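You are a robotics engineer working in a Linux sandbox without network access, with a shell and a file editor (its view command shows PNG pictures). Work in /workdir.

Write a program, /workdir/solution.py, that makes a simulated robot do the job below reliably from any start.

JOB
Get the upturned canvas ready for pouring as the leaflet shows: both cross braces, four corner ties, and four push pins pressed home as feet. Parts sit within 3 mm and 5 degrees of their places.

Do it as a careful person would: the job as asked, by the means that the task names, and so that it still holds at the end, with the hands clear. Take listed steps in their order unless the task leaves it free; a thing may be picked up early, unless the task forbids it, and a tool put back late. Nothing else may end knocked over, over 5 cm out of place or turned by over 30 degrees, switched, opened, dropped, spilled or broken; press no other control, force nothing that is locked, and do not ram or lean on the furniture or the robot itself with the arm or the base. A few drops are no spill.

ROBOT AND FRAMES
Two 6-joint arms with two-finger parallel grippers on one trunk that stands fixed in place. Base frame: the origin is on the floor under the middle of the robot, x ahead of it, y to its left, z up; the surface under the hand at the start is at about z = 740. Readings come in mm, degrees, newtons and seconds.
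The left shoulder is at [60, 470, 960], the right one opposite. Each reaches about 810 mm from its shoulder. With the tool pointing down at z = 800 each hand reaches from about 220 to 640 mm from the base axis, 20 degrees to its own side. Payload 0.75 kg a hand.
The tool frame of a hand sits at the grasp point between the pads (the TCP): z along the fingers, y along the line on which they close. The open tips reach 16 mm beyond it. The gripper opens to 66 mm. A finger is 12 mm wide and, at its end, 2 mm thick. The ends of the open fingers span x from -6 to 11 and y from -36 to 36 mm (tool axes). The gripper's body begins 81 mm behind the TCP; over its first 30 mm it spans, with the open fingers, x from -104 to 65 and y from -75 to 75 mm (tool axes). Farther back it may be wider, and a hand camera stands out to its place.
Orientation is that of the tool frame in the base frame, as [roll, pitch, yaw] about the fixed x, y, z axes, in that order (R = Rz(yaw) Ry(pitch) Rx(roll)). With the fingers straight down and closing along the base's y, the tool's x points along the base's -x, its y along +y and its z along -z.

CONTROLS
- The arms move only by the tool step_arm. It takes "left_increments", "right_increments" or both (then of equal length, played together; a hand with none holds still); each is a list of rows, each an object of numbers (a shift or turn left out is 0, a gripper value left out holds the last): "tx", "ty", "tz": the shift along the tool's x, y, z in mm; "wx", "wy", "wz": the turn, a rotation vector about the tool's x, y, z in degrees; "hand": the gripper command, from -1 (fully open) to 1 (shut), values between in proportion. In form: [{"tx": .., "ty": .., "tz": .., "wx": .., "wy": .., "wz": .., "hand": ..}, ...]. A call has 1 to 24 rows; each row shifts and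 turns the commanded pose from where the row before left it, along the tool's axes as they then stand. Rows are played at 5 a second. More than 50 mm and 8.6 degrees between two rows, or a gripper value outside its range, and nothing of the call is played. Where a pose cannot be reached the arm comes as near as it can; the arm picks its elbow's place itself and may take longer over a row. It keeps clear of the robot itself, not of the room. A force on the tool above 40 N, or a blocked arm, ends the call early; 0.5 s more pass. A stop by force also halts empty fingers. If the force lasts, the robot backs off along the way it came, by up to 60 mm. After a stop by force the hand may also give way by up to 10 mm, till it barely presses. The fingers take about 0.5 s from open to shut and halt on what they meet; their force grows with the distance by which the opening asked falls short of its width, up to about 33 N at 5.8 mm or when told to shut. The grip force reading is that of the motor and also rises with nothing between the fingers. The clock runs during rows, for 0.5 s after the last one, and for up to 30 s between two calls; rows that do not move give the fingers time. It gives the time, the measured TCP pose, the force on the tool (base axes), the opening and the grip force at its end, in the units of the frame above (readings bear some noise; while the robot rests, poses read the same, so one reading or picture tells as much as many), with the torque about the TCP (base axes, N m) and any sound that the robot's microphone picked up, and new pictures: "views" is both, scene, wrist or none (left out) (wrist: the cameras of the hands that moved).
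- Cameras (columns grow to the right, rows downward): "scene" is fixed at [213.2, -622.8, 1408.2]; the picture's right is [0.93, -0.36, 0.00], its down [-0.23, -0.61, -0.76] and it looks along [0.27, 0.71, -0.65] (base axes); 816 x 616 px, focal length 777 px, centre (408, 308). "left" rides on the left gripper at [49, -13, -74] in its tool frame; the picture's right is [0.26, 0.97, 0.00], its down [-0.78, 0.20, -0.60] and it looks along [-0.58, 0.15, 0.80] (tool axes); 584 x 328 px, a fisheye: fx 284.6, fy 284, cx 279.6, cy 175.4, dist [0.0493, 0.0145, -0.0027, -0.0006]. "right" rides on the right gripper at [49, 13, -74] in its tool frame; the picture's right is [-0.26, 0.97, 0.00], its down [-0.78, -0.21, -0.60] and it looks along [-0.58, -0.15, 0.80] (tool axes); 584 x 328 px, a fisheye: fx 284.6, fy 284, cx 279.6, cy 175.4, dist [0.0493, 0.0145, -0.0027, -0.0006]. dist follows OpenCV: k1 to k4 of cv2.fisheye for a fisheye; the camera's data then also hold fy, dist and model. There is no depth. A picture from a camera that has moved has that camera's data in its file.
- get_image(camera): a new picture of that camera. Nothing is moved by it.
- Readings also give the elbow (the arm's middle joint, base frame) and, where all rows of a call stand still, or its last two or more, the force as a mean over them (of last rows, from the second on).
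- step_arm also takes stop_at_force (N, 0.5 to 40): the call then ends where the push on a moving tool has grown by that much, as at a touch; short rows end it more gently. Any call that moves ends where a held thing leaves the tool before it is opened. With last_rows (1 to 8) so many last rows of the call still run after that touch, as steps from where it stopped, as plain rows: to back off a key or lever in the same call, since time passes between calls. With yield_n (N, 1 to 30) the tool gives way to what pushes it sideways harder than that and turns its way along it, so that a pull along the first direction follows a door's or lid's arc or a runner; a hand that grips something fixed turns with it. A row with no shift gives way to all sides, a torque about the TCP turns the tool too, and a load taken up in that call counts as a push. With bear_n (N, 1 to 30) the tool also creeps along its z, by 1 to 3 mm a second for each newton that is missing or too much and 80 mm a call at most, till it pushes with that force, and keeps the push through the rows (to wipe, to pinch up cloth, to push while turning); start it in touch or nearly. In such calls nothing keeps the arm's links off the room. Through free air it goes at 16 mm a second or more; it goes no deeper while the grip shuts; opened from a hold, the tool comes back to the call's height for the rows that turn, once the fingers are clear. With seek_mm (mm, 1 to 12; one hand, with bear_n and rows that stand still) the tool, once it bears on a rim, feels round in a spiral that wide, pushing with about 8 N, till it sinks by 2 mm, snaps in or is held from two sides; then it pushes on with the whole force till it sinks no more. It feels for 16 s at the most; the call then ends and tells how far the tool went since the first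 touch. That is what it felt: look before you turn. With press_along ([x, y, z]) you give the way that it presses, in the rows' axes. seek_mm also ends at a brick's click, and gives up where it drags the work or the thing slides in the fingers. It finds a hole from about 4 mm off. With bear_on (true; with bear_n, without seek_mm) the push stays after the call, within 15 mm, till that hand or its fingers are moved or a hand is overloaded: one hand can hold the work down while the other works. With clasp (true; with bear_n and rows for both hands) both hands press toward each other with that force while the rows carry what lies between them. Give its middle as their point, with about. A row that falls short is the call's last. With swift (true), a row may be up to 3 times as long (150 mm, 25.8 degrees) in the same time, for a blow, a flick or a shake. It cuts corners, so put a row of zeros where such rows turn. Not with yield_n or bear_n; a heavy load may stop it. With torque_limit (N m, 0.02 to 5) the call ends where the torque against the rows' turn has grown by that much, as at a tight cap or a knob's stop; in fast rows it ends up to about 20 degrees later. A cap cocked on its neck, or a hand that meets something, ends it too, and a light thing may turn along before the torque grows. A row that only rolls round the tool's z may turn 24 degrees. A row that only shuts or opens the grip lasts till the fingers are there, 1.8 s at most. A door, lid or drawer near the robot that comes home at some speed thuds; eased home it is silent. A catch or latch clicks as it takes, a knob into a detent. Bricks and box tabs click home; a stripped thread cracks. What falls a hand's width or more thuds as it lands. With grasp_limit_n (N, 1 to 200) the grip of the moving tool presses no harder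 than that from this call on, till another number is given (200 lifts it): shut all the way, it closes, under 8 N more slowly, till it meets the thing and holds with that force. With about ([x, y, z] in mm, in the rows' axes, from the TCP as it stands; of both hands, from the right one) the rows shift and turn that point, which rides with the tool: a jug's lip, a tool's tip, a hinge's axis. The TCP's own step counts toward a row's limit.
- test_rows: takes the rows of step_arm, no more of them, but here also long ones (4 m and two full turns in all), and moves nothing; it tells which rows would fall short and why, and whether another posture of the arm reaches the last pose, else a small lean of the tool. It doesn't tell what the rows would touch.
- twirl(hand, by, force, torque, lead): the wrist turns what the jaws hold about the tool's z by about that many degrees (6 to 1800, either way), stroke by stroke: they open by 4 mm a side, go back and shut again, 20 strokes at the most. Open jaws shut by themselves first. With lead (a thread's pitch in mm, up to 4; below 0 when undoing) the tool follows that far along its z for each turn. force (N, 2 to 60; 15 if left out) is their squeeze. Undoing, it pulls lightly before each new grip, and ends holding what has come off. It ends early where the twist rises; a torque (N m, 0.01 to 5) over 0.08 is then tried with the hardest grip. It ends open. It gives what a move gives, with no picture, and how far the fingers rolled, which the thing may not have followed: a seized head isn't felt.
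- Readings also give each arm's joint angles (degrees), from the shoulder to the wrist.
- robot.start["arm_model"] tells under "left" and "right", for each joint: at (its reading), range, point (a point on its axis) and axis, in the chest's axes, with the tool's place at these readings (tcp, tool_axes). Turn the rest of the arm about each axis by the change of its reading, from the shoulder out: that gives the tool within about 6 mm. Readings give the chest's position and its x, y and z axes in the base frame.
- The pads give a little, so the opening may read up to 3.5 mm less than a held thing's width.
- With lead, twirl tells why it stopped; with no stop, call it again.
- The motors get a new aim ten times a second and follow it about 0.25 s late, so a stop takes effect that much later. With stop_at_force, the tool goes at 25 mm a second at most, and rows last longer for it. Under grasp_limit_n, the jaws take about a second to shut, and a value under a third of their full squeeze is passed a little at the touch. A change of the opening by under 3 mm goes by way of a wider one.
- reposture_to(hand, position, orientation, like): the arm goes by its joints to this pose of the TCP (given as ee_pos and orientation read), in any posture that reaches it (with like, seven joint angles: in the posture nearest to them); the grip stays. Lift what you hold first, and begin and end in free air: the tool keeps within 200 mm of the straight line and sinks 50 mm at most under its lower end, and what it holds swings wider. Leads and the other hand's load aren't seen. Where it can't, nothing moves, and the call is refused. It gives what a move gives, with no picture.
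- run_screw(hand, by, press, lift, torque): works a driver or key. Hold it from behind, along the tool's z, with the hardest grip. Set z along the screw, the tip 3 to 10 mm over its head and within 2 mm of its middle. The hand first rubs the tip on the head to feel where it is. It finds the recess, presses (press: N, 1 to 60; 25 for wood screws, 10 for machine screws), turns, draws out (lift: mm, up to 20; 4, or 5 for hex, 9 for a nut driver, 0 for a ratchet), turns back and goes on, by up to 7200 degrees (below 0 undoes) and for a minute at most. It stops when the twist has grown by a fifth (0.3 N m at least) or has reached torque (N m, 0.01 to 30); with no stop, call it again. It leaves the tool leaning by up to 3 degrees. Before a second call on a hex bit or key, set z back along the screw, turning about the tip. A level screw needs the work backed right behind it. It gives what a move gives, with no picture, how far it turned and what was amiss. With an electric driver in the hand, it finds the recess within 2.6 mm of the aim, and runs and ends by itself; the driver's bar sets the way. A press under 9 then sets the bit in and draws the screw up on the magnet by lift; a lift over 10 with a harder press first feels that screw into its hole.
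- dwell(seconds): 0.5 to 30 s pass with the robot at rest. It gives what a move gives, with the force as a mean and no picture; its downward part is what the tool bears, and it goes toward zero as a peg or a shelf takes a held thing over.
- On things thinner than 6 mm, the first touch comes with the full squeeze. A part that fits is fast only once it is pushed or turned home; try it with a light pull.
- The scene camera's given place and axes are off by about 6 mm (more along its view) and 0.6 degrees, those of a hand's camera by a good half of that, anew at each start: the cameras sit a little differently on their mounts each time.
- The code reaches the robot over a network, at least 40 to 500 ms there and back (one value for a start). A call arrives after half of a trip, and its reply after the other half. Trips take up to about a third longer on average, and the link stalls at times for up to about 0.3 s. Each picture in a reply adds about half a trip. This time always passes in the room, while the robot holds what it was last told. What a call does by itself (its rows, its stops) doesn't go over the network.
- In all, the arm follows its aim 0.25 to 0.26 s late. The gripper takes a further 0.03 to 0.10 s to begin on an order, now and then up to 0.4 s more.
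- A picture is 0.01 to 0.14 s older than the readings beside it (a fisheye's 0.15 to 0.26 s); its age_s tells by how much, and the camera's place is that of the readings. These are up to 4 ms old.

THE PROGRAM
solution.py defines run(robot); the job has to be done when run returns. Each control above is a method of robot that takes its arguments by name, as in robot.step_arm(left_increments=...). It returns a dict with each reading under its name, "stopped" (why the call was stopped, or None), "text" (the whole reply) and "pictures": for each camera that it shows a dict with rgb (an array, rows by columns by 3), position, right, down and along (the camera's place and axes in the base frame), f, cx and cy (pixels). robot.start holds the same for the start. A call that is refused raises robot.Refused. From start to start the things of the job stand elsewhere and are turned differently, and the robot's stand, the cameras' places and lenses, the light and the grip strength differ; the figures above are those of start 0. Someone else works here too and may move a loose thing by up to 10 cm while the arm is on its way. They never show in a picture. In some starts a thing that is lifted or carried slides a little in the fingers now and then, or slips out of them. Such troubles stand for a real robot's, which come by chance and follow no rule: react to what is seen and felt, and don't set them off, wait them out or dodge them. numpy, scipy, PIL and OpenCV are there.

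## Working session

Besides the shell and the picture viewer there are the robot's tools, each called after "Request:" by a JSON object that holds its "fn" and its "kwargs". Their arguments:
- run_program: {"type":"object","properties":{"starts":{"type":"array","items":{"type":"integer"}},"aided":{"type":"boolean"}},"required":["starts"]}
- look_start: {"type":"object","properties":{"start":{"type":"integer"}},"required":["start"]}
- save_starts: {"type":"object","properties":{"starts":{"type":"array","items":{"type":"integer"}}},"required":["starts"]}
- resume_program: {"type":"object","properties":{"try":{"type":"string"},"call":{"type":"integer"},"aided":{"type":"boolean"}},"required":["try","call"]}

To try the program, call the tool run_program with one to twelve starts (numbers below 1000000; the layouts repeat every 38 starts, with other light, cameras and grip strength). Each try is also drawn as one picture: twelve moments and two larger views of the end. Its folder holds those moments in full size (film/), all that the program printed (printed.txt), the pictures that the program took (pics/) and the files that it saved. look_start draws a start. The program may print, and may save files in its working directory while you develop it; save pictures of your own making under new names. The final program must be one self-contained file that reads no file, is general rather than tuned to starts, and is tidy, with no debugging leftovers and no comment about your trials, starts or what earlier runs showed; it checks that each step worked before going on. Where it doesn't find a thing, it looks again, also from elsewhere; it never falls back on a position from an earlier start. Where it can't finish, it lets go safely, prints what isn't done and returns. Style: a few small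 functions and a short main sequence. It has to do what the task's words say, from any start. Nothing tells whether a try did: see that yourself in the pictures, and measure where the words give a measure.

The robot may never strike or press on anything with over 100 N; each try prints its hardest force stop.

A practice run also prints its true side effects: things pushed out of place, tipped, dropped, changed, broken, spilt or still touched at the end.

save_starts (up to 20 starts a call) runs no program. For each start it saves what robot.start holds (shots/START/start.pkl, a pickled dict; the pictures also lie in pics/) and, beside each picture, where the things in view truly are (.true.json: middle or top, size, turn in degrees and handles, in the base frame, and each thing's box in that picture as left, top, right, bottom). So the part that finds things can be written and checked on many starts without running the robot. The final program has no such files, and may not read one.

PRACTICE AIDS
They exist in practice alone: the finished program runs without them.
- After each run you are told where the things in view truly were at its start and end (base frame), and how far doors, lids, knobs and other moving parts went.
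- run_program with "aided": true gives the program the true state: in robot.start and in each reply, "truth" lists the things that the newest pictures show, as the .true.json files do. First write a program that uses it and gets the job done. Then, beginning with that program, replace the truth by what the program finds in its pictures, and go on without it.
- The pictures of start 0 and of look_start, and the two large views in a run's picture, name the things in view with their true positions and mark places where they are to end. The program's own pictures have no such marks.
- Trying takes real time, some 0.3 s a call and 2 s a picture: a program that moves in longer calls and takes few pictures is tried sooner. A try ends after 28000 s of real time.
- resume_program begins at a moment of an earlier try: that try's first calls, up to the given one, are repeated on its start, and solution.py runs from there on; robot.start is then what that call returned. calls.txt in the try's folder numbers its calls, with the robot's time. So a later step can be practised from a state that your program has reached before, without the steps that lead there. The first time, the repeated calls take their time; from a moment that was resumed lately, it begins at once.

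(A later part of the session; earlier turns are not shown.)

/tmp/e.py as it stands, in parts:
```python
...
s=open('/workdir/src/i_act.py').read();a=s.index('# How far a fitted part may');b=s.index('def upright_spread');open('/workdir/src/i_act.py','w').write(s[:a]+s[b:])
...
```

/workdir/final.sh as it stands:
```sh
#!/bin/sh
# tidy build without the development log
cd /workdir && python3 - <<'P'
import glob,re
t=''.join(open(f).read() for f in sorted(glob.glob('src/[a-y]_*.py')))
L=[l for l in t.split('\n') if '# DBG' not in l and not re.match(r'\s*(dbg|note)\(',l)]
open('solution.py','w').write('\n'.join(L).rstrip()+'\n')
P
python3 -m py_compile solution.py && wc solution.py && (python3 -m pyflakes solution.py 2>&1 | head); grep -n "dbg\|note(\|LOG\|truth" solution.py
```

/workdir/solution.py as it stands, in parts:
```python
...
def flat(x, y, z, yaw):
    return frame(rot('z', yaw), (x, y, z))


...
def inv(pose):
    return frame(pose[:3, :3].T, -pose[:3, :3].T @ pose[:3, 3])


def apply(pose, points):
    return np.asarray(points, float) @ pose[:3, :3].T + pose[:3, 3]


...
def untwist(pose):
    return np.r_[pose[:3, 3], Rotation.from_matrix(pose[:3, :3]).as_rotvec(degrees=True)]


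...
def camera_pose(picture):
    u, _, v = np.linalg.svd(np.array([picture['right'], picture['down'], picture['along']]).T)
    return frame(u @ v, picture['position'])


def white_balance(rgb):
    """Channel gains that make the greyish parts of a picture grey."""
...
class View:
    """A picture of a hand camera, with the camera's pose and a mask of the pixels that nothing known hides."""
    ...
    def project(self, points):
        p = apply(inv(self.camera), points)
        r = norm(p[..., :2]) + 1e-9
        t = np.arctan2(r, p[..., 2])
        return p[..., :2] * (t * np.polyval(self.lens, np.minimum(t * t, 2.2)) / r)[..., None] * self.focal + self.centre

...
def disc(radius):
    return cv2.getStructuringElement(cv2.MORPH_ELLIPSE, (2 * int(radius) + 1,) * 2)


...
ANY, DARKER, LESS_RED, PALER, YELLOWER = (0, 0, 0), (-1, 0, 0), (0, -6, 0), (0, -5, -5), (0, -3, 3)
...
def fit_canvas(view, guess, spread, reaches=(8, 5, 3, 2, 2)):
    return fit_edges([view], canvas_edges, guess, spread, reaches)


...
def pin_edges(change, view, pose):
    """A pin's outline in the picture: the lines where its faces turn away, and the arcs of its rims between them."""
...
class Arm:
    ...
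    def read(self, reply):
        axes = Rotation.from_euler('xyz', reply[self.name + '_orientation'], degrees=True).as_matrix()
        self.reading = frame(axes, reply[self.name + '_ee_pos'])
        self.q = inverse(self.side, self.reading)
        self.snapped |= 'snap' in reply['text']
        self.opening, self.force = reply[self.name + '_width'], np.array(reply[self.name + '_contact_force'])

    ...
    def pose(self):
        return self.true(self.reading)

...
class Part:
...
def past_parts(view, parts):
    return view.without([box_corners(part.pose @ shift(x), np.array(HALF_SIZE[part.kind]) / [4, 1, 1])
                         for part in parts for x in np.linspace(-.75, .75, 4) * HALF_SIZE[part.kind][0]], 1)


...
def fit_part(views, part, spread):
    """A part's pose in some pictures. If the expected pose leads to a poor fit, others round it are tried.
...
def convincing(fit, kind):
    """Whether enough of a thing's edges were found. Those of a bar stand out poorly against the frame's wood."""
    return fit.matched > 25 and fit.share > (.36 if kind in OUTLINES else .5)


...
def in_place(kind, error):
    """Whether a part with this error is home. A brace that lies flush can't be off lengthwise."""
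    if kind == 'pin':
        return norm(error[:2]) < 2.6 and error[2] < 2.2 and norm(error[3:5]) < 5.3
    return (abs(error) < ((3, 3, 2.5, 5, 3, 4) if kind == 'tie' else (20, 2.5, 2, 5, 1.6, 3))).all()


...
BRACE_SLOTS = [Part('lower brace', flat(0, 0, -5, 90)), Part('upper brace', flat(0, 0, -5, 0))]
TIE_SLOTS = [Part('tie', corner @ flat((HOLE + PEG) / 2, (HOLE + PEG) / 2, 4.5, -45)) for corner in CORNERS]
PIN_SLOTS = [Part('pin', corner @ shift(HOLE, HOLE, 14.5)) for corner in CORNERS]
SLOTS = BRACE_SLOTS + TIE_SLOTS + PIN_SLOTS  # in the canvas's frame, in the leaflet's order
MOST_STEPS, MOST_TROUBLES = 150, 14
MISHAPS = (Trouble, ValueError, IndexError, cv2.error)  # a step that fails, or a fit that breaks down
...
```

```bash
cd /workdir && cat > dev/t171.py <<'P'
import sys,glob,json,cv2,numpy as np
sys.path.insert(0,'/workdir')
import solution as S
from solution import *
np.set_printoptions(precision=2,suppress=True)
d='/workdir/runs/054_start171'
calls=[int(l.split()[0]) for l in open(d+'/calls.txt') if 'get_image' in l]
fs=sorted([f for f in glob.glob(d+'/pics/*.png') if '/000_' not in f],key=lambda f:int(f.split('/')[-1].split('_')[0]))
m=dict(zip(calls,fs))
print([c for c in calls if 580<c<650])
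def load(c):
    j=json.load(open(m[c][:-3]+'json'));j['rgb']=cv2.imread(m[c])[...,::-1];return j
g=np.median([white_balance(load(c)['rgb']) for c in calls if 'right' in m[c] and c<100],0)
fitted=BRACE_SLOTS+TIE_SLOTS+PIN_SLOTS[:2]
views=[];ims=[]
for c in (645,647):
    p=load(c);v=View(p,camera_pose(p),g)
    v.clear=v.clear*(cv2.erode((v.light>130).astype('u1'),disc(1))|(v.red>.12))
    best=None
    for dx in (-20,-10,0,10,20):
      for dy in (-20,-10,0,10,20):
        for dz in (-10,0,10):
          r=flat(450+dx,10+dy,764+dz,0)
          f=fit_canvas(past_parts(v,[Part(s.kind,r@s.pose) for s in fitted]),r,[20]*3+[6]*3,(20,12,8,4,3,2))
          if best is None or f.matched>best.matched: best=f
    r=best.pose
    best=fit_canvas(past_parts(v,[Part(s.kind,r@s.pose) for s in fitted]),r,[3]*3+[2]*3)
    print(c,best.matched,best.seen,untwist(best.pose))
    v.camera=inv(best.pose)@v.camera;views.append(v)
slot=PIN_SLOTS[1]
f=fit_part(views,slot,(3,3,3,4,4,3));print(f.matched,f.seen,untwist(inv(slot.pose)@f.pose),convincing(f,'pin'))
for c,v in zip((645,647),views):
    im=cv2.resize(cv2.imread(m[c]),None,fx=5,fy=5,interpolation=cv2.INTER_CUBIC)
    for P,col in ((slot.pose,(0,255,0)),(f.pose,(255,255,0))):
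        for u in v.project(apply(P,pin_edges(ANY,v,P)[:,:3])): cv2.circle(im,tuple(((u+.5)*5).astype(int)),1,col,-1)
    u=(v.project(slot.pose[:3,3][None])[0]*5).astype(int)
    im=cv2.copyMakeBorder(im,300,300,300,300,0);ims.append(im[u[1]:u[1]+600,u[0]:u[0]+600])
cv2.imwrite('/workdir/tmp/a.jpg',np.hstack(ims))
P
python3 dev/t171.py; python3 - <<'P'
import ast
src=open('/workdir/solution.py').read()
for n in ast.parse(src).body:
    if getattr(n,'name','') in ('convincing','fit_part','viewpoints','press_pin','in_holder'):
        print(ast.get_source_segment(src,n),'\n')
P
```

```text
[582, 585, 588, 593, 600, 602, 610, 613, 619, 645, 647, 649]
645 79 90 [442.15  13.57 767.6    0.63   0.28   2.57]
647 153 177 [452.26  11.36 765.71   1.11  -3.09   0.35]
159 162 [-0.26  2.55 -0.29  0.34 -0.44  0.28] True
def in_holder(bench, kind, pose):
    return kind == 'pin' and pose[2, 2] > .9 and abs(apply(inv(bench.canvas), pose[:3, 3])[:2]).max() > CANVAS_HALF 

def fit_part(views, part, spread):
    """A part's pose in some pictures. If the expected pose leads to a poor fit, others round it are tried.

    A pin's head alone fits any lean, so a lean other than the expected one has to match more edges.
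    A bar whose ends are out of sight is taken to lie lengthwise as expected.
    """
    fit = fit_pin if part.kind == 'pin' else functools.partial(fit_bar, part.kind)
    fits = [fit(views, part.pose, spread, reaches) for reaches in ((5, 3, 2, 2), (14, 10, 7, 5, 3, 2, 2))]
    if max(fit.share for fit in fits) < (.7 if part.kind == 'pin' else .85):
        others = [fit(views, part.pose @ twist(way * jump), np.multiply(spread, 2), (20, 14, 10, 7, 5, 3, 2, 2))
                  for jump in np.diag([8, 6, 6, 1, 8, 6]) for way in (-1, 1)]
        fits += [other for other in others if part.kind == 'pin' or other.information[0, 0] > 30
                 or abs((inv(part.pose) @ other.pose)[0, 3]) < 2]
    per_degree = .8 * (part.kind == 'pin')
    return max(fits, key=lambda fit: fit.matched * fit.share - per_degree * angle(fit.pose[:3, 2], part.pose[:3, 2])) 

def convincing(fit, kind):
    """Whether enough of a thing's edges were found. Those of a bar stand out poorly against the frame's wood."""
    return fit.matched > 25 and fit.share > (.36 if kind in OUTLINES else .5) 

def viewpoints(bench, point, count, distance, axis=np.zeros(3)):
    """An arm and its poses that look down on a point from well apart, across an axis."""
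    choices = []
    for arm in bench.arms:
        poses = [aimed(bench, arm, point, *attitude, distance)
                 for attitude in itertools.product((0, 20, 40), (-20, 20), range(-150, 151, 50))]
        sights = np.array([(pose @ arm.mount)[:3, 3] - point for pose in poses])
        costs = np.array([strain(arm, pose) + abs(angle(sight, UP) - 25) / 12 + (norm(sight) - distance) / 20
                          + angle(-sight, (pose @ arm.mount)[:3, :3] @ CLEAR_SIGHT) / 6 for pose, sight in zip(poses, sights)])
        chosen, total, bearings = [], 2. * arm.parked, unit(sights) - np.outer(unit(sights) @ axis, axis)
        for _ in range(count):
            best = np.argmin(costs)
            chosen, total = chosen + [poses[best]], total + costs[best]
            costs = costs + 8 * np.exp(-norm(bearings - bearings[best]) / .5)
        choices.append((total, arm, chosen))
    total, arm, poses = min(choices, key=lambda choice: choice[0])
    if total == np.inf:
        raise Trouble('a part lies out of reach')
    return arm, poses 

def press_pin(arm, held, goal):
    """Press a pin straight in, ever harder, till it snaps home. Gives False if it misses its hole.

    The hole gives like a spring, which bare wood doesn't. A pin that has gone in is left there whatever happens,
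    as pulling at it would lift the canvas.
    """
    point, home, least, arm.snapped = apply(held, NEEDLE_TIP), goal @ inv(held), np.inf, False
    arm.glide(shift(z=ENTRY['pin'] - 1) @ home, point, level=9, pace=1.2, gain=.5, tries=5)
    with contextlib.suppress(Trouble):
        for _ in range(20):
            miss, force = arm.miss(home, point), arm.force[2]
            if arm.snapped or force > 22 or miss[2] > (1.5 if arm.loaded else 4):
                break
            excess = force - HOLE_STIFFNESS * miss[2]
            least = min(least, excess)
            if arm.loaded and (miss[2] < -7.3 and excess > least + 4.5 or miss[2] > -4.5 and force < 5):
                return False
            arm.press(point, 2, [*.8 * miss[:2], -.8, 0])
        arm.press(point, 1.5)
    return True 
```

View /workdir/tmp/a.jpg

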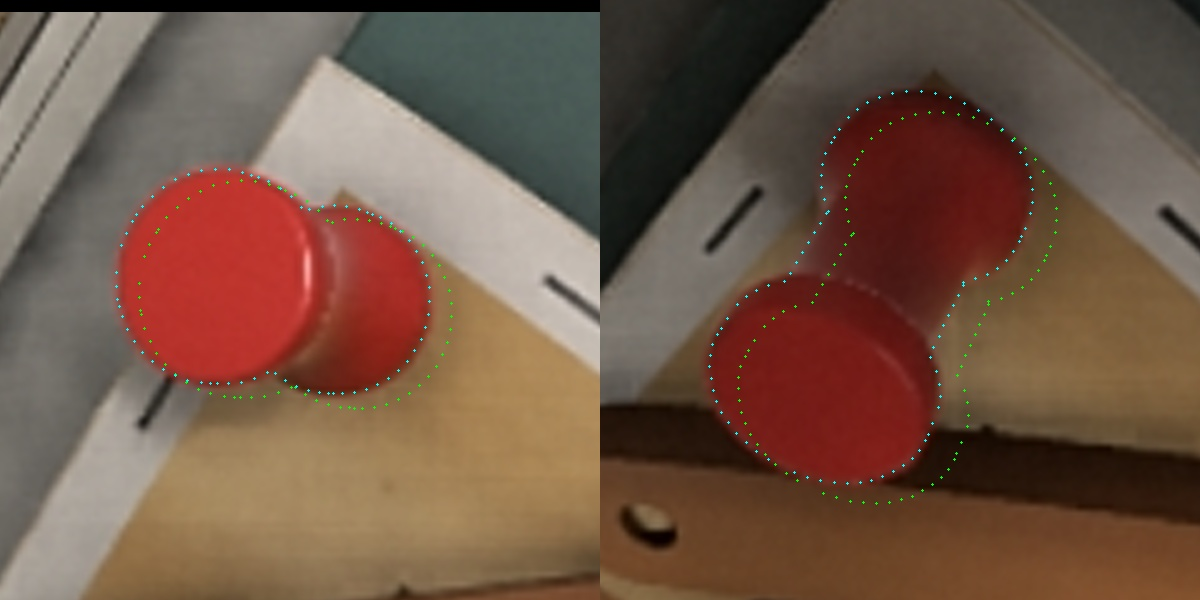

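```bash
cd /workdir && sed -i 's/return norm(error\[:2\]) < 2.6 and/return norm(error[:2]) < 2.8 and/; s/^MOST_STEPS, MOST_TROUBLES = 150, 14/MOST_STEPS, MOST_TROUBLES = 180, 20/' src/*.py && ./final.sh 2>/dev/null; diff solution.py old/solution_054_final.py; python3 dev/unused.py solution.py; grep -nE "dbg|note\(|DBG|truth|open\(|pickle" solution.py; cp solution.py old/solution_055_final.py
```

```text
 1759 10897 82612 solution.py
python3.13: No module named pyflakes
1371c1371
<         return norm(error[:2]) < 2.8 and error[2] < 2.2 and norm(error[3:5]) < 5.3
---
>         return norm(error[:2]) < 2.6 and error[2] < 2.2 and norm(error[3:5]) < 5.3
1664c1664
< MOST_STEPS, MOST_TROUBLES = 180, 20
---
> MOST_STEPS, MOST_TROUBLES = 150, 14
unused global run
130 0
```

Request:
{"fn": "run_program", "kwargs": {"starts": [173,174,175,176,177,178,179,180,181,182,183,184]}}

```text
start 173: the program ran to its end; ended at 1169 s after 686 calls; force stops 0; side effects: none; picture: runs/055_start173/film.png
truly, at the start (base frame, mm): upturned canvas middle [485.0, -48.0, 759.0], turned -90.0 degrees; cross brace middle [485.0, 98.0, 751.0], turned -180.0 degrees; cross brace middle [485.0, 146.0, 751.0], turned -180.0 degrees; corner tie middle [407.0, -246.0, 750.0], turned -87.0 degrees; corner tie middle [459.0, -246.0, 750.0], turned -92.0 degrees; corner tie middle [541.0, -217.0, 750.0], turned -39.0 degrees; corner tie middle [342.0, -75.0, 748.0], turned 94.0 degrees; red push pin middle [344.0, 126.0, 751.0], turned 63.0 degrees; red push pin middle [519.0, 198.0, 767.0], turned 163.0 degrees; red push pin middle [663.0, 286.0, 749.0], turned -81.0 degrees; red push pin middle [615.0, 232.0, 749.0], turned 12.0 degrees; prep board middle [485.0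, -48.0, 748.0], turned -90.0 degrees; purple t-shirt middle [450.0, -447.0, 761.0], its own corners (two of the hem, then the upper outer ends) [[407.0, -455.0, 745.0], [392.0, -428.0, 742.0], [436.0, -492.0, 741.0], [392.0, -373.0, 741.0]], the middle of its top edge [488.0, -458.0, 746.0], 27% lying open; yellow t-shirt middle [462.0, 330.0, 763.0], its own corners (two of the hem, then the upper outer ends) [[371.0, 339.0, 742.0], [420.0, 261.0, 755.0], [487.0, 230.0, 751.0], [460.0, 437.0, 741.0]], the middle of its top edge [553.0, 266.0, 754.0], 24% lying open; leaflet middle [739.0, -58.0, 873.0], turned -91.0 degrees
truly, at the end (base frame, mm): upturned canvas middle [492.0, -48.0, 759.0], turned -92.0 degrees; cross brace middle [491.0, -48.0, 760.0], turned 88.0 degrees; cross brace middle [492.0, -48.0, 760.0], turned 178.0 degrees; corner tie middle [428.0, 20.0, 769.0], turned -137.0 degrees; corner tie middle [555.0, -116.0, 769.0], turned -137.0 degrees; corner tie middle [559.0, 15.0, 769.0], turned 133.0 degrees; corner tie middle [423.0, -112.0, 769.0], turned -47.0 degrees; red push pin middle [403.0, 47.0, 775.0], turned 43.0 degrees; red push pin middle [396.0, -137.0, 775.0], turned 94.0 degrees; red push pin middle [587.0, 41.0, 775.0], turned -47.0 degrees; red push pin middle [580.0, -143.0, 775.0], turned 63.0 degrees; teal paint jar middle [400.0, -650.0, 772.0], turned -100.0 degrees; purple t-shirt middle [450.0, -447.0, 761.0], its own corners (two of the hem, then the upper outer ends) [[407.0, -455.0, 745.0], [392.0, -428.0, 742.0], [436.0, -492.0, 741.0], [392.0, -373.0, 741.0]], the middle of its top edge [488.0, -458.0, 746.0], 27% lying open; gold paint jar middle [385.0, -735.0, 772.0], turned -83.0 degrees; yellow t-shirt middle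 [462.0, 330.0, 763.0], its own corners (two of the hem, then the upper outer ends) [[371.0, 339.0, 742.0], [420.0, 261.0, 755.0], [487.0, 230.0, 751.0], [460.0, 437.0, 741.0]], the middle of its top edge [553.0, 266.0, 754.0], 24% lying open; pink paint jar middle [475.0, -715.0, 772.0], turned -87.0 degrees
truly, parts that move: brown carton left bottom flap turns from 90 (shut) to 0 (open) degrees: 0 at the start, 0 to 0 on the way, 0 at the end
Both braces, four ties and four pins are in place.

start 174: the program ran to its end; ended at 3096 s after 2000 calls; force stops 0; side effects: none; picture: runs/055_start174/film.png
truly, at the start (base frame, mm): upturned canvas middle [385.0, -48.0, 759.0], turned -90.0 degrees; cross brace middle [385.0, 98.0, 751.0], turned 180.0 degrees; cross brace middle [385.0, 146.0, 751.0], turned 180.0 degrees; corner tie middle [273.0, -229.0, 750.0], turned 129.0 degrees; corner tie middle [359.0, -246.0, 750.0], turned -92.0 degrees; corner tie middle [403.0, -241.0, 750.0], turned 81.0 degrees; corner tie middle [463.0, -246.0, 750.0], turned -94.0 degrees; red push pin middle [533.0, 154.0, 749.0], turned 158.0 degrees; red push pin middle [578.0, 251.0, 749.0], turned 52.0 degrees; red push pin middle [509.0, 260.0, 749.0], turned -99.0 degrees; red push pin middle [501.0, 243.0, 749.0], turned -106.0 degrees; yellow t-shirt middle [362.0, 330.0, 763.0], its own corners (two of the hem, then the upper outer ends) [[271.0, 339.0, 742.0], [320.0, 261.0, 755.0], [387.0, 229.0, 751.0], [360.0, 437.0, 741.0]], the middle of its top edge [453.0, 266.0, 754.0], 24% lying open; prep board middle [385.0, -48.0, 748.0], turned -90.0 degrees; leaflet middle [643.0, -48.0, 873.0], turned -90.0 degrees
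truly, at the end (base frame, mm): upturned canvas middle [383.0, -46.0, 759.0], turned -92.0 degrees; cross brace middle [399.0, -45.0, 770.0], turned -1.0 degrees; cross brace middle [383.0, -46.0, 760.0], turned -92.0 degrees; corner tie middle [274.0, -228.0, 750.0], turned 129.0 degrees; corner tie middle [360.0, -245.0, 750.0], turned -92.0 degrees; corner tie middle [404.0, -240.0, 750.0], turned 81.0 degrees; corner tie middle [464.0, -245.0, 750.0], turned -94.0 degrees; red push pin middle [533.0, 154.0, 749.0], turned 158.0 degrees; red push pin middle [578.0, 251.0, 749.0], turned 52.0 degrees; red push pin middle [509.0, 260.0, 749.0], turned -99.0 degrees; red push pin middle [501.0, 243.0, 749.0], turned -106.0 degrees; purple t-shirt middle [349.0, -447.0, 761.0], its own corners (two of the hem, then the upper outer ends) [[306.0, -455.0, 745.0], [292.0, -428.0, 742.0], [335.0, -492.0, 741.0], [292.0, -374.0, 741.0]], the middle of its top edge [388.0, -458.0, 746.0], 27% lying open; teal paint jar middle [300.0, -650.0, 772.0], turned -100.0 degrees; yellow t-shirt middle [362.0, 330.0, 763.0], its own corners (two of the hem, then the upper outer ends) [[271.0, 339.0, 742.0], [320.0, 261.0, 755.0], [387.0, 229.0, 751.0], [360.0, 437.0, 741.0]], the middle of its top edge [453.0, 266.0, 754.0], 24% lying open; pink paint jar middle [375.0, -715.0, 772.0], turned -87.0 degrees; gold paint jar middle [285.0, -735.0, 772.0], turned -83.0 degrees
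Not fitted: upper brace, tie, tie, tie, tie, pin, pin, pin, pin
What went wrong: stopped in row 10 (left hand): the held thing left the tool; the commanded pose is now the measured one; no lower brace can be found; the upper brace is not in its place; the fingers did not get round the upper brace; the upper brace would not go in; the upper brace sits badly in the fingers

start 175: the program ran to its end; ended at 1285 s after 699 calls; force stops 0; side effects: none; picture: runs/055_start175/film.png
truly, at the start (base frame, mm): upturned canvas middle [519.0, -40.0, 759.0], turned 1.0 degrees; cross brace middle [485.0, 98.0, 751.0], turned -180.0 degrees; cross brace middle [485.0, 146.0, 751.0], turned -180.0 degrees; corner tie middle [388.0, -188.0, 750.0], turned -7.0 degrees; corner tie middle [351.0, -94.0, 750.0], turned -88.0 degrees; corner tie middle [511.0, -246.0, 750.0], turned -89.0 degrees; corner tie middle [380.0, -267.0, 750.0], turned -107.0 degrees; red push pin middle [332.0, 122.0, 749.0], turned 70.0 degrees; red push pin middle [459.0, 196.0, 767.0], turned 90.0 degrees; red push pin middle [629.0, 146.0, 749.0], turned -3.0 degrees; red push pin middle [598.0, 287.0, 749.0], turned -80.0 degrees; prep board middle [485.0, -48.0, 748.0], turned -90.0 degrees; yellow t-shirt middle [462.0, 330.0, 763.0], its own corners (two of the hem, then the upper outer ends) [[371.0, 339.0, 742.0], [420.0, 261.0, 755.0], [487.0, 229.0, 751.0], [460.0, 437.0, 741.0]], the middle of its top edge [553.0, 266.0, 754.0], 24% lying open
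truly, at the end (base frame, mm): upturned canvas middle [521.0, -38.0, 759.0], turned 0.0 degrees; cross brace middle [521.0, -39.0, 760.0], turned 90.0 degrees; cross brace middle [522.0, -39.0, 760.0], turned 180.0 degrees; corner tie middle [455.0, 27.0, 769.0], turned -135.0 degrees; corner tie middle [588.0, 27.0, 769.0], turned -45.0 degrees; corner tie middle [456.0, -104.0, 769.0], turned -45.0 degrees; corner tie middle [587.0, -105.0, 769.0], turned 45.0 degrees; red push pin middle [613.0, -131.0, 775.0], turned 12.0 degrees; red push pin middle [429.0, -130.0, 775.0], turned 31.0 degrees; red push pin middle [614.0, 53.0, 775.0], turned 20.0 degrees; red push pin middle [430.0, 54.0, 775.0], turned 71.0 degrees; teal paint jar middle [400.0, -650.0, 772.0], turned -100.0 degrees; purple t-shirt middle [449.0, -447.0, 761.0], its own corners (two of the hem, then the upper outer ends) [[406.0, -455.0, 745.0], [392.0, -428.0, 742.0], [435.0, -492.0, 741.0], [392.0, -374.0, 741.0]], the middle of its top edge [488.0, -458.0, 746.0], 27% lying open; gold paint jar middle [385.0, -735.0, 772.0], turned -83.0 degrees; yellow t-shirt middle [462.0, 330.0, 763.0], its own corners (two of the hem, then the upper outer ends) [[371.0, 339.0, 742.0], [420.0, 261.0, 755.0], [487.0, 229.0, 751.0], [460.0, 437.0, 741.0]], the middle of its top edge [553.0, 266.0, 754.0], 24% lying open; pink paint jar middle [475.0, -715.0, 772.0], turned -87.0 degrees
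Both braces, four ties and four pins are in place.

start 176: the program ran to its end; ended at 1245 s after 770 calls; force stops 0; side effects: none; picture: runs/055_start176/film.png
truly, at the start (base frame, mm): upturned canvas middle [453.0, -55.0, 759.0], turned -1.0 degrees; cross brace middle [485.0, 98.0, 751.0], turned 180.0 degrees; cross brace middle [485.0, 146.0, 751.0], turned 180.0 degrees; corner tie middle [407.0, -246.0, 750.0], turned -87.0 degrees; corner tie middle [459.0, -246.0, 750.0], turned -92.0 degrees; corner tie middle [511.0, -246.0, 750.0], turned -89.0 degrees; corner tie middle [563.0, -246.0, 750.0], turned -94.0 degrees; red push pin middle [334.0, 207.0, 749.0], turned 18.0 degrees; red push pin middle [599.0, 260.0, 749.0], turned 111.0 degrees; red push pin middle [334.0, 156.0, 749.0], turned 30.0 degrees; red push pin middle [606.0, 132.0, 755.0], turned 162.0 degrees; prep board middle [485.0, -48.0, 748.0], turned -90.0 degrees; yellow t-shirt middle [462.0, 330.0, 763.0], its own corners (two of the hem, then the upper outer ends) [[371.0, 339.0, 742.0], [420.0, 261.0, 755.0], [487.0, 229.0, 751.0], [460.0, 437.0, 741.0]], the middle of its top edge [553.0, 266.0, 754.0], 24% lying open
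truly, at the end (base frame, mm): upturned canvas middle [454.0, -56.0, 759.0], turned -2.0 degrees; cross brace middle [454.0, -56.0, 760.0], turned 88.0 degrees; cross brace middle [454.0, -56.0, 760.0], turned 178.0 degrees; corner tie middle [522.0, 7.0, 769.0], turned 133.0 degrees; corner tie middle [517.0, -124.0, 769.0], turned -137.0 degrees; corner tie middle [391.0, 12.0, 769.0], turned 43.0 degrees; corner tie middle [386.0, -119.0, 769.0], turned 133.0 degrees; red push pin middle [366.0, 40.0, 775.0], turned 30.0 degrees; red push pin middle [550.0, 33.0, 776.0], turned -103.0 degrees; red push pin middle [543.0, -151.0, 775.0], turned 35.0 degrees; red push pin middle [359.0, -144.0, 775.0], turned -123.0 degrees; teal paint jar middle [400.0, -650.0, 772.0], turned -100.0 degrees; purple t-shirt middle [449.0, -447.0, 761.0], its own corners (two of the hem, then the upper outer ends) [[406.0, -455.0, 745.0], [392.0, -428.0, 742.0], [435.0, -492.0, 741.0], [392.0, -374.0, 741.0]], the middle of its top edge [488.0, -458.0, 746.0], 27% lying open; gold paint jar middle [385.0, -735.0, 772.0], turned -83.0 degrees; yellow t-shirt middle [462.0, 330.0, 763.0], its own corners (two of the hem, then the upper outer ends) [[371.0, 339.0, 742.0], [420.0, 261.0, 755.0], [487.0, 229.0, 751.0], [460.0, 437.0, 741.0]], the middle of its top edge [553.0, 266.0, 754.0], 24% lying open; pink paint jar middle [475.0, -715.0, 772.0], turned -87.0 degrees
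Both braces, four ties and four pins are in place.

start 177: the program ran to its end; ended at 1496 s after 717 calls; force stops 0; side effects: none; picture: runs/055_start177/film.png
truly, at the start (base frame, mm): upturned canvas middle [485.0, -48.0, 759.0], turned -90.0 degrees; cross brace middle [485.0, 98.0, 751.0], turned -180.0 degrees; cross brace middle [485.0, 146.0, 751.0], turned -180.0 degrees; corner tie middle [407.0, -246.0, 750.0], turned -87.0 degrees; corner tie middle [361.0, -259.0, 750.0], turned 85.0 degrees; corner tie middle [511.0, -246.0, 750.0], turned -89.0 degrees; corner tie middle [596.0, -244.0, 750.0], turned 89.0 degrees; red push pin middle [359.0, 163.0, 755.0], turned 9.0 degrees; red push pin middle [338.0, -55.0, 749.0], turned 6.0 degrees; red push pin middle [636.0, 49.0, 749.0], turned 7.0 degrees; red push pin middle [362.0, 211.0, 755.0], turned -103.0 degrees; prep board middle [485.0, -48.0, 748.0], turned -90.0 degrees; purple t-shirt middle [449.0, -447.0, 761.0], its own corners (two of the hem, then the upper outer ends) [[406.0, -455.0, 745.0], [392.0, -428.0, 742.0], [435.0, -492.0, 741.0], [392.0, -374.0, 741.0]], the middle of its top edge [488.0, -458.0, 746.0], 27% lying open; yellow t-shirt middle [462.0, 330.0, 763.0], its own corners (two of the hem, then the upper outer ends) [[371.0, 339.0, 742.0], [420.0, 261.0, 755.0], [487.0, 229.0, 751.0], [460.0, 437.0, 741.0]], the middle of its top edge [553.0, 266.0, 754.0], 24% lying open
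truly, at the end (base frame, mm): upturned canvas middle [485.0, -47.0, 759.0], turned -90.0 degrees; cross brace middle [485.0, -47.0, 760.0], turned 90.0 degrees; cross brace middle [485.0, -48.0, 760.0], turned -180.0 degrees; corner tie middle [551.0, -113.0, 769.0], turned 45.0 degrees; corner tie middle [419.0, -114.0, 769.0], turned -45.0 degrees; corner tie middle [550.0, 19.0, 769.0], turned -45.0 degrees; corner tie middle [418.0, 18.0, 769.0], turned 45.0 degrees; red push pin middle [577.0, -139.0, 775.0], turned 21.0 degrees; red push pin middle [393.0, -141.0, 776.0], turned -10.0 degrees; red push pin middle [577.0, 45.0, 775.0], turned 167.0 degrees; red push pin middle [393.0, 44.0, 775.0], turned 3.0 degrees; teal paint jar middle [400.0, -650.0, 772.0], turned -100.0 degrees; purple t-shirt middle [449.0, -447.0, 761.0], its own corners (two of the hem, then the upper outer ends) [[406.0, -455.0, 745.0], [392.0, -428.0, 742.0], [435.0, -492.0, 741.0], [392.0, -374.0, 741.0]], the middle of its top edge [488.0, -458.0, 746.0], 27% lying open; gold paint jar middle [385.0, -735.0, 772.0], turned -83.0 degrees; yellow t-shirt middle [462.0, 330.0, 763.0], its own corners (two of the hem, then the upper outer ends) [[371.0, 339.0, 742.0], [420.0, 261.0, 755.0], [487.0, 229.0, 751.0], [460.0, 437.0, 741.0]], the middle of its top edge [553.0, 266.0, 754.0], 24% lying open; pink paint jar middle [475.0, -715.0, 772.0], turned -87.0 degrees
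Both braces, four ties and four pins are in place.

start 178: the program ran to its end; ended at 1124 s after 658 calls; force stops 0; side effects: none; picture: runs/055_start178/film.png
truly, at the start (base frame, mm): upturned canvas middle [485.0, -48.0, 759.0], turned -90.0 degrees; cross brace middle [485.0, 98.0, 751.0], turned 180.0 degrees; cross brace middle [485.0, 146.0, 751.0], turned 180.0 degrees; corner tie middle [381.0, -229.0, 750.0], turned -102.0 degrees; corner tie middle [451.0, -261.0, 750.0], turned 95.0 degrees; corner tie middle [511.0, -246.0, 750.0], turned -89.0 degrees; corner tie middle [583.0, -228.0, 750.0], turned 103.0 degrees; red push pin middle [407.0, 196.0, 767.0], turned 90.0 degrees; red push pin middle [333.0, 190.0, 749.0], turned 49.0 degrees; red push pin middle [579.0, 333.0, 749.0], turned 82.0 degrees; red push pin middle [337.0, 108.0, 749.0], turned -63.0 degrees; prep board middle [485.0, -48.0, 748.0], turned -90.0 degrees; yellow t-shirt middle [462.0, 330.0, 763.0], its own corners (two of the hem, then the upper outer ends) [[371.0, 339.0, 742.0], [420.0, 261.0, 755.0], [487.0, 229.0, 751.0], [460.0, 437.0, 741.0]], the middle of its top edge [553.0, 266.0, 754.0], 24% lying open; purple t-shirt middle [449.0, -447.0, 761.0], its own corners (two of the hem, then the upper outer ends) [[406.0, -455.0, 745.0], [392.0, -428.0, 742.0], [435.0, -492.0, 741.0], [392.0, -374.0, 741.0]], the middle of its top edge [488.0, -458.0, 746.0], 27% lying open
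truly, at the end (base frame, mm): upturned canvas middle [485.0, -50.0, 759.0], turned -90.0 degrees; cross brace middle [486.0, -50.0, 760.0], turned 90.0 degrees; cross brace middle [486.0, -50.0, 760.0], turned 0.0 degrees; corner tie middle [551.0, -116.0, 769.0], turned 45.0 degrees; corner tie middle [420.0, 17.0, 769.0], turned 45.0 degrees; corner tie middle [419.0, -115.0, 769.0], turned -45.0 degrees; corner tie middle [552.0, 15.0, 769.0], turned -46.0 degrees; red push pin middle [393.0, -141.0, 775.0], turned 50.0 degrees; red push pin middle [576.0, -143.0, 775.0], turned -20.0 degrees; teal paint jar middle [400.0, -650.0, 772.0], turned -100.0 degrees; purple t-shirt middle [449.0, -447.0, 761.0], its own corners (two of the hem, then the upper outer ends) [[406.0, -455.0, 745.0], [392.0, -428.0, 742.0], [435.0, -492.0, 741.0], [392.0, -374.0, 741.0]], the middle of its top edge [488.0, -458.0, 746.0], 27% lying open; gold paint jar middle [385.0, -735.0, 772.0], turned -83.0 degrees; yellow t-shirt middle [462.0, 330.0, 763.0], its own corners (two of the hem, then the upper outer ends) [[371.0, 339.0, 742.0], [420.0, 261.0, 755.0], [487.0, 229.0, 751.0], [460.0, 437.0, 741.0]], the middle of its top edge [553.0, 266.0, 754.0], 24% lying open; pink paint jar middle [475.0, -715.0, 772.0], turned -87.0 degrees; shipping label middle [620.0, -670.0, 815.0], turned -90.0 degrees; label feeder middle [646.0, -670.0, 777.0], turned -90.0 degrees
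Both braces, four ties and four pins are in place.

start 179: the program ran to its end; ended at 1497 s after 879 calls; force stops 0; side effects: none; picture: runs/055_start179/film.png
truly, at the start (base frame, mm): upturned canvas middle [502.0, -51.0, 759.0], turned -82.0 degrees; cross brace middle [485.0, 98.0, 751.0], turned 180.0 degrees; cross brace middle [485.0, 146.0, 751.0], turned 180.0 degrees; corner tie middle [377.0, -303.0, 750.0], turned -178.0 degrees; corner tie middle [459.0, -246.0, 750.0], turned -92.0 degrees; corner tie middle [511.0, -246.0, 750.0], turned -89.0 degrees; corner tie middle [563.0, -246.0, 750.0], turned -94.0 degrees; red push pin middle [331.0, 218.0, 749.0], turned 16.0 degrees; red push pin middle [676.0, 228.0, 749.0], turned -105.0 degrees; red push pin middle [359.0, 113.0, 755.0], turned -179.0 degrees; red push pin middle [604.0, 240.0, 749.0], turned -19.0 degrees; yellow t-shirt middle [462.0, 330.0, 763.0], its own corners (two of the hem, then the upper outer ends) [[371.0, 339.0, 742.0], [420.0, 261.0, 755.0], [487.0, 229.0, 751.0], [460.0, 437.0, 741.0]], the middle of its top edge [553.0, 266.0, 754.0], 24% lying open; prep board middle [485.0, -48.0, 748.0], turned -90.0 degrees; purple t-shirt middle [449.0, -447.0, 761.0], its own corners (two of the hem, then the upper outer ends) [[406.0, -455.0, 745.0], [392.0, -428.0, 742.0], [435.0, -492.0, 741.0], [392.0, -374.0, 741.0]], the middle of its top edge [488.0, -458.0, 746.0], 27% lying open
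truly, at the end (base frame, mm): upturned canvas middle [454.0, -73.0, 759.0], turned -82.0 degrees; cross brace middle [454.0, -73.0, 760.0], turned 98.0 degrees; cross brace middle [454.0, -73.0, 760.0], turned 8.0 degrees; corner tie middle [397.0, -147.0, 769.0], turned -37.0 degrees; corner tie middle [511.0, 1.0, 769.0], turned -37.0 degrees; corner tie middle [380.0, -17.0, 769.0], turned 53.0 degrees; red push pin middle [350.0, 5.0, 775.0], turned -165.0 degrees; red push pin middle [533.0, 31.0, 775.0], turned -110.0 degrees; red push pin middle [376.0, -177.0, 775.0], turned 72.0 degrees; teal paint jar middle [400.0, -650.0, 772.0], turned -100.0 degrees; purple t-shirt middle [449.0, -447.0, 761.0], its own corners (two of the hem, then the upper outer ends) [[406.0, -455.0, 745.0], [392.0, -428.0, 742.0], [435.0, -492.0, 741.0], [392.0, -374.0, 741.0]], the middle of its top edge [488.0, -458.0, 746.0], 27% lying open; gold paint jar middle [385.0, -735.0, 772.0], turned -83.0 degrees; yellow t-shirt middle [462.0, 330.0, 763.0], its own corners (two of the hem, then the upper outer ends) [[371.0, 339.0, 742.0], [420.0, 261.0, 755.0], [487.0, 229.0, 751.0], [460.0, 437.0, 741.0]], the middle of its top edge [553.0, 266.0, 754.0], 24% lying open; shipping label middle [620.0, -670.0, 815.0], turned -90.0 degrees; label feeder middle [646.0, -670.0, 777.0], turned -90.0 degrees
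Both braces, four ties and four pins are in place.

start 180: the program ran to its end; ended at 1246 s after 635 calls; force stops 0; side effects: none; picture: runs/055_start180/film.png
truly, at the start (base frame, mm): upturned canvas middle [435.0, 2.0, 759.0], turned -90.0 degrees; cross brace middle [435.0, 148.0, 751.0], turned -180.0 degrees; cross brace middle [435.0, 196.0, 751.0], turned -180.0 degrees; corner tie middle [325.0, -191.0, 750.0], turned 148.0 degrees; corner tie middle [409.0, -196.0, 750.0], turned -92.0 degrees; corner tie middle [461.0, -196.0, 750.0], turned -89.0 degrees; corner tie middle [513.0, -196.0, 750.0], turned -94.0 degrees; red push pin middle [264.0, 28.0, 749.0], turned -10.0 degrees; red push pin middle [287.0, 239.0, 749.0], turned -78.0 degrees; red push pin middle [577.0, 228.0, 757.0], turned -63.0 degrees; red push pin middle [623.0, 298.0, 749.0], turned -92.0 degrees; yellow t-shirt middle [412.0, 380.0, 763.0], its own corners (two of the hem, then the upper outer ends) [[321.0, 389.0, 742.0], [370.0, 311.0, 755.0], [437.0, 279.0, 751.0], [410.0, 487.0, 741.0]], the middle of its top edge [503.0, 316.0, 754.0], 24% lying open; prep board middle [435.0, 2.0, 748.0], turned -90.0 degrees; leaflet middle [686.0, 26.0, 873.0], turned -90.0 degrees
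truly, at the end (base frame, mm): upturned canvas middle [438.0, 3.0, 759.0], turned -90.0 degrees; cross brace middle [438.0, 3.0, 760.0], turned -90.0 degrees; cross brace middle [438.0, 3.0, 760.0], turned -180.0 degrees; corner tie middle [372.0, -63.0, 769.0], turned 135.0 degrees; corner tie middle [504.0, -62.0, 769.0], turned 45.0 degrees; corner tie middle [372.0, 69.0, 769.0], turned 45.0 degrees; corner tie middle [504.0, 69.0, 769.0], turned 135.0 degrees; red push pin middle [530.0, -89.0, 775.0], turned -138.0 degrees; red push pin middle [530.0, 95.0, 775.0], turned -82.0 degrees; red push pin middle [346.0, 95.0, 775.0], turned 22.0 degrees; red push pin middle [346.0, -90.0, 775.0], turned -146.0 degrees; teal paint jar middle [350.0, -600.0, 772.0], turned -100.0 degrees; purple t-shirt middle [399.0, -397.0, 761.0], its own corners (two of the hem, then the upper outer ends) [[356.0, -405.0, 745.0], [342.0, -378.0, 742.0], [385.0, -442.0, 741.0], [342.0, -324.0, 741.0]], the middle of its top edge [438.0, -408.0, 746.0], 27% lying open; gold paint jar middle [335.0, -685.0, 772.0], turned -83.0 degrees; yellow t-shirt middle [412.0, 380.0, 763.0], its own corners (two of the hem, then the upper outer ends) [[321.0, 389.0, 742.0], [370.0, 311.0, 755.0], [437.0, 279.0, 751.0], [410.0, 487.0, 741.0]], the middle of its top edge [503.0, 316.0, 754.0], 24% lying open; pink paint jar middle [425.0, -665.0, 772.0], turned -87.0 degrees
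truly, parts that move: brown carton left bottom flap turns from 90 (shut) to 0 (open) degrees: 0 at the start, 0 to 0 on the way, 0 at the end
Both braces, four ties and four pins are in place.

start 181: the program ran to its end; ended at 1180 s after 740 calls; force stops 0; side effects: none; picture: runs/055_start181/film.png
truly, at the start (base frame, mm): upturned canvas middle [385.0, -48.0, 759.0], turned -90.0 degrees; cross brace middle [385.0, 98.0, 751.0], turned -180.0 degrees; cross brace middle [385.0, 146.0, 751.0], turned -180.0 degrees; corner tie middle [294.0, -229.0, 750.0], turned 57.0 degrees; corner tie middle [359.0, -246.0, 750.0], turned -92.0 degrees; corner tie middle [411.0, -246.0, 750.0], turned -89.0 degrees; corner tie middle [500.0, -247.0, 750.0], turned 121.0 degrees; red push pin middle [260.0, 194.0, 755.0], turned -1.0 degrees; red push pin middle [583.0, 257.0, 749.0], turned 56.0 degrees; red push pin middle [537.0, 106.0, 749.0], turned 1.0 degrees; red push pin middle [519.0, 270.0, 749.0], turned -80.0 degrees; prep board middle [385.0, -48.0, 748.0], turned -90.0 degrees; leaflet middle [643.0, -48.0, 873.0], turned -90.0 degrees; yellow t-shirt middle [362.0, 330.0, 763.0], its own corners (two of the hem, then the upper outer ends) [[271.0, 339.0, 742.0], [320.0, 261.0, 755.0], [387.0, 229.0, 751.0], [360.0, 437.0, 741.0]], the middle of its top edge [453.0, 266.0, 754.0], 24% lying open; purple t-shirt middle [349.0, -447.0, 761.0], its own corners (two of the hem, then the upper outer ends) [[306.0, -455.0, 745.0], [292.0, -428.0, 742.0], [335.0, -492.0, 741.0], [292.0, -374.0, 741.0]], the middle of its top edge [388.0, -458.0, 746.0], 27% lying open
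truly, at the end (base frame, mm): upturned canvas middle [387.0, -49.0, 759.0], turned -90.0 degrees; cross brace middle [387.0, -49.0, 760.0], turned 90.0 degrees; cross brace middle [387.0, -49.0, 760.0], turned -180.0 degrees; corner tie middle [453.0, 16.0, 769.0], turned -45.0 degrees; corner tie middle [453.0, -116.0, 769.0], turned 45.0 degrees; corner tie middle [321.0, 17.0, 769.0], turned 45.0 degrees; corner tie middle [321.0, -115.0, 769.0], turned 135.0 degrees; red push pin middle [295.0, -141.0, 775.0], turned -133.0 degrees; red push pin middle [479.0, -141.0, 775.0], turned 64.0 degrees; red push pin middle [479.0, 43.0, 775.0], turned 99.0 degrees; red push pin middle [295.0, 43.0, 775.0], turned -107.0 degrees; purple t-shirt middle [349.0, -447.0, 761.0], its own corners (two of the hem, then the upper outer ends) [[306.0, -455.0, 745.0], [292.0, -428.0, 742.0], [335.0, -492.0, 741.0], [292.0, -374.0, 741.0]], the middle of its top edge [388.0, -458.0, 746.0], 27% lying open; teal paint jar middle [300.0, -650.0, 772.0], turned -100.0 degrees; yellow t-shirt middle [362.0, 330.0, 763.0], its own corners (two of the hem, then the upper outer ends) [[271.0, 339.0, 742.0], [320.0, 261.0, 755.0], [387.0, 229.0, 751.0], [360.0, 437.0, 741.0]], the middle of its top edge [453.0, 266.0, 754.0], 24% lying open; pink paint jar middle [375.0, -715.0, 772.0], turned -87.0 degrees; gold paint jar middle [285.0, -735.0, 772.0], turned -83.0 degrees
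Both braces, four ties and four pins are in place.

start 182: the program ran to its end; ended at 1217 s after 724 calls; force stops 0; side effects: none; picture: runs/055_start182/film.png
truly, at the start (base frame, mm): upturned canvas middle [435.0, -48.0, 759.0], turned -90.0 degrees; cross brace middle [435.0, 98.0, 751.0], turned -180.0 degrees; cross brace middle [435.0, 146.0, 751.0], turned -180.0 degrees; corner tie middle [323.0, -275.0, 750.0], turned -43.0 degrees; corner tie middle [409.0, -246.0, 750.0], turned -92.0 degrees; corner tie middle [461.0, -246.0, 750.0], turned -89.0 degrees; corner tie middle [513.0, -246.0, 750.0], turned -94.0 degrees; red push pin middle [648.0, 265.0, 749.0], turned 35.0 degrees; red push pin middle [643.0, 209.0, 749.0], turned -107.0 degrees; red push pin middle [579.0, 114.0, 752.0], turned -85.0 degrees; red push pin middle [533.0, 287.0, 749.0], turned 30.0 degrees; yellow t-shirt middle [412.0, 330.0, 763.0], its own corners (two of the hem, then the upper outer ends) [[321.0, 339.0, 742.0], [370.0, 261.0, 755.0], [437.0, 230.0, 751.0], [410.0, 437.0, 741.0]], the middle of its top edge [503.0, 266.0, 754.0], 24% lying open; prep board middle [435.0, -48.0, 748.0], turned -90.0 degrees; leaflet middle [695.0, -33.0, 873.0], turned -89.0 degrees
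truly, at the end (base frame, mm): upturned canvas middle [436.0, -49.0, 759.0], turned -90.0 degrees; cross brace middle [436.0, -49.0, 760.0], turned 90.0 degrees; cross brace middle [436.0, -49.0, 760.0], turned -180.0 degrees; corner tie middle [370.0, 17.0, 769.0], turned -135.0 degrees; corner tie middle [502.0, 17.0, 769.0], turned -45.0 degrees; corner tie middle [502.0, -115.0, 769.0], turned -135.0 degrees; corner tie middle [370.0, -115.0, 769.0], turned 135.0 degrees; red push pin middle [528.0, -141.0, 775.0], turned 62.0 degrees; red push pin middle [344.0, 43.0, 775.0], turned -153.0 degrees; red push pin middle [528.0, 43.0, 775.0], turned -162.0 degrees; red push pin middle [344.0, -141.0, 775.0], turned -80.0 degrees; purple t-shirt middle [400.0, -447.0, 761.0], its own corners (two of the hem, then the upper outer ends) [[357.0, -455.0, 745.0], [342.0, -428.0, 742.0], [386.0, -492.0, 741.0], [342.0, -373.0, 741.0]], the middle of its top edge [438.0, -458.0, 746.0], 27% lying open; teal paint jar middle [350.0, -650.0, 772.0], turned -100.0 degrees; yellow t-shirt middle [412.0, 330.0, 763.0], its own corners (two of the hem, then the upper outer ends) [[321.0, 339.0, 742.0], [370.0, 261.0, 755.0], [437.0, 230.0, 751.0], [410.0, 437.0, 741.0]], the middle of its top edge [503.0, 266.0, 754.0], 24% lying open; gold paint jar middle [335.0, -735.0, 772.0], turned -83.0 degrees; pink paint jar middle [425.0, -715.0, 772.0], turned -87.0 degrees
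Both braces, four ties and four pins are in place.

start 183: the program ran to its end; ended at 1180 s after 695 calls; force stops 0; side effects: none; picture: runs/055_start183/film.png
truly, at the start (base frame, mm): upturned canvas middle [435.0, 2.0, 759.0], turned -90.0 degrees; cross brace middle [435.0, 148.0, 751.0], turned -180.0 degrees; cross brace middle [435.0, 196.0, 751.0], turned -180.0 degrees; corner tie middle [357.0, -196.0, 750.0], turned -87.0 degrees; corner tie middle [291.0, -109.0, 748.0], turned 88.0 degrees; corner tie middle [438.0, -165.0, 750.0], turned -9.0 degrees; corner tie middle [513.0, -196.0, 750.0], turned -94.0 degrees; red push pin middle [506.0, 248.0, 767.0], turned 153.0 degrees; red push pin middle [606.0, 212.0, 749.0], turned 109.0 degrees; red push pin middle [587.0, 138.0, 749.0], turned -12.0 degrees; red push pin middle [551.0, 241.0, 755.0], turned 21.0 degrees; prep board middle [435.0, 2.0, 748.0], turned -90.0 degrees; yellow t-shirt middle [411.0, 380.0, 763.0], its own corners (two of the hem, then the upper outer ends) [[321.0, 389.0, 742.0], [370.0, 311.0, 755.0], [437.0, 279.0, 751.0], [410.0, 487.0, 741.0]], the middle of its top edge [503.0, 316.0, 754.0], 24% lying open; leaflet middle [694.0, -6.0, 873.0], turned -90.0 degrees; purple t-shirt middle [400.0, -397.0, 761.0], its own corners (two of the hem, then the upper outer ends) [[357.0, -405.0, 745.0], [342.0, -378.0, 742.0], [386.0, -442.0, 741.0], [342.0, -323.0, 741.0]], the middle of its top edge [438.0, -408.0, 746.0], 27% lying open
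truly, at the end (base frame, mm): upturned canvas middle [438.0, 4.0, 759.0], turned -90.0 degrees; cross brace middle [438.0, 4.0, 760.0], turned -90.0 degrees; cross brace middle [438.0, 4.0, 760.0], turned 180.0 degrees; corner tie middle [504.0, -61.0, 769.0], turned 45.0 degrees; corner tie middle [372.0, -62.0, 769.0], turned 135.0 degrees; corner tie middle [504.0, 70.0, 769.0], turned 135.0 degrees; corner tie middle [372.0, 70.0, 769.0], turned 45.0 degrees; red push pin middle [346.0, -88.0, 775.0], turned 11.0 degrees; red push pin middle [346.0, 97.0, 775.0], turned -130.0 degrees; red push pin middle [530.0, 96.0, 775.0], turned 44.0 degrees; red push pin middle [530.0, -88.0, 775.0], turned 119.0 degrees; teal paint jar middle [350.0, -600.0, 772.0], turned -100.0 degrees; purple t-shirt middle [400.0, -397.0, 761.0], its own corners (two of the hem, then the upper outer ends) [[357.0, -405.0, 745.0], [342.0, -378.0, 742.0], [386.0, -442.0, 741.0], [342.0, -323.0, 741.0]], the middle of its top edge [438.0, -408.0, 746.0], 27% lying open; gold paint jar middle [335.0, -685.0, 772.0], turned -83.0 degrees; yellow t-shirt middle [412.0, 380.0, 763.0], its own corners (two of the hem, then the upper outer ends) [[321.0, 389.0, 742.0], [369.0, 311.0, 755.0], [437.0, 280.0, 751.0], [410.0, 487.0, 741.0]], the middle of its top edge [503.0, 316.0, 754.0], 24% lying open; pink paint jar middle [425.0, -665.0, 772.0], turned -87.0 degrees
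Both braces, four ties and four pins are in place.

start 184: the program ran to its end; ended at 1262 s after 609 calls; force stops 0; side effects: none; picture: runs/055_start184/film.png
truly, at the start (base frame, mm): upturned canvas middle [435.0, 2.0, 759.0], turned -90.0 degrees; cross brace middle [435.0, 148.0, 751.0], turned 180.0 degrees; cross brace middle [435.0, 196.0, 751.0], turned 180.0 degrees; corner tie middle [567.0, -191.0, 750.0], turned -83.0 degrees; corner tie middle [362.0, -170.0, 750.0], turned 134.0 degrees; corner tie middle [461.0, -196.0, 750.0], turned -89.0 degrees; corner tie middle [513.0, -196.0, 750.0], turned -94.0 degrees; red push pin middle [310.0, 116.0, 755.0], turned -176.0 degrees; red push pin middle [600.0, 272.0, 749.0], turned 131.0 degrees; red push pin middle [520.0, 240.0, 767.0], turned 114.0 degrees; red push pin middle [325.0, 237.0, 758.0], turned -30.0 degrees; yellow t-shirt middle [412.0, 380.0, 763.0], its own corners (two of the hem, then the upper outer ends) [[321.0, 389.0, 742.0], [370.0, 311.0, 755.0], [437.0, 279.0, 751.0], [410.0, 487.0, 741.0]], the middle of its top edge [503.0, 316.0, 754.0], 24% lying open; prep board middle [435.0, 2.0, 748.0], turned -90.0 degrees; purple t-shirt middle [399.0, -397.0, 761.0], its own corners (two of the hem, then the upper outer ends) [[356.0, -405.0, 745.0], [342.0, -378.0, 742.0], [385.0, -442.0, 741.0], [342.0, -324.0, 741.0]], the middle of its top edge [438.0, -408.0, 746.0], 27% lying open; leaflet middle [693.0, 2.0, 873.0], turned -90.0 degrees
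truly, at the end (base frame, mm): upturned canvas middle [439.0, 0.0, 759.0], turned -90.0 degrees; cross brace middle [439.0, 0.0, 760.0], turned -91.0 degrees; cross brace middle [439.0, 0.0, 760.0], turned 180.0 degrees; corner tie middle [372.0, -65.0, 769.0], turned -46.0 degrees; corner tie middle [505.0, 65.0, 769.0], turned 135.0 degrees; corner tie middle [373.0, 66.0, 769.0], turned -136.0 degrees; corner tie middle [504.0, -66.0, 769.0], turned -135.0 degrees; red push pin middle [348.0, 93.0, 775.0], turned -18.0 degrees; red push pin middle [530.0, -93.0, 775.0], turned 60.0 degrees; red push pin middle [346.0, -91.0, 775.0], turned -20.0 degrees; red push pin middle [532.0, 91.0, 775.0], turned -150.0 degrees; teal paint jar middle [350.0, -600.0, 772.0], turned -100.0 degrees; gold paint jar middle [335.0, -685.0, 772.0], turned -83.0 degrees; purple t-shirt middle [399.0, -397.0, 761.0], its own corners (two of the hem, then the upper outer ends) [[356.0, -405.0, 745.0], [342.0, -378.0, 742.0], [385.0, -442.0, 741.0], [342.0, -324.0, 741.0]], the middle of its top edge [438.0, -408.0, 746.0], 27% lying open; yellow t-shirt middle [412.0, 380.0, 763.0], its own corners (two of the hem, then the upper outer ends) [[321.0, 389.0, 742.0], [370.0, 311.0, 755.0], [437.0, 279.0, 751.0], [410.0, 487.0, 741.0]], the middle of its top edge [503.0, 316.0, 754.0], 24% lying open; pink paint jar middle [425.0, -665.0, 772.0], turned -87.0 degrees
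Both braces, four ties and four pins are in place.
```

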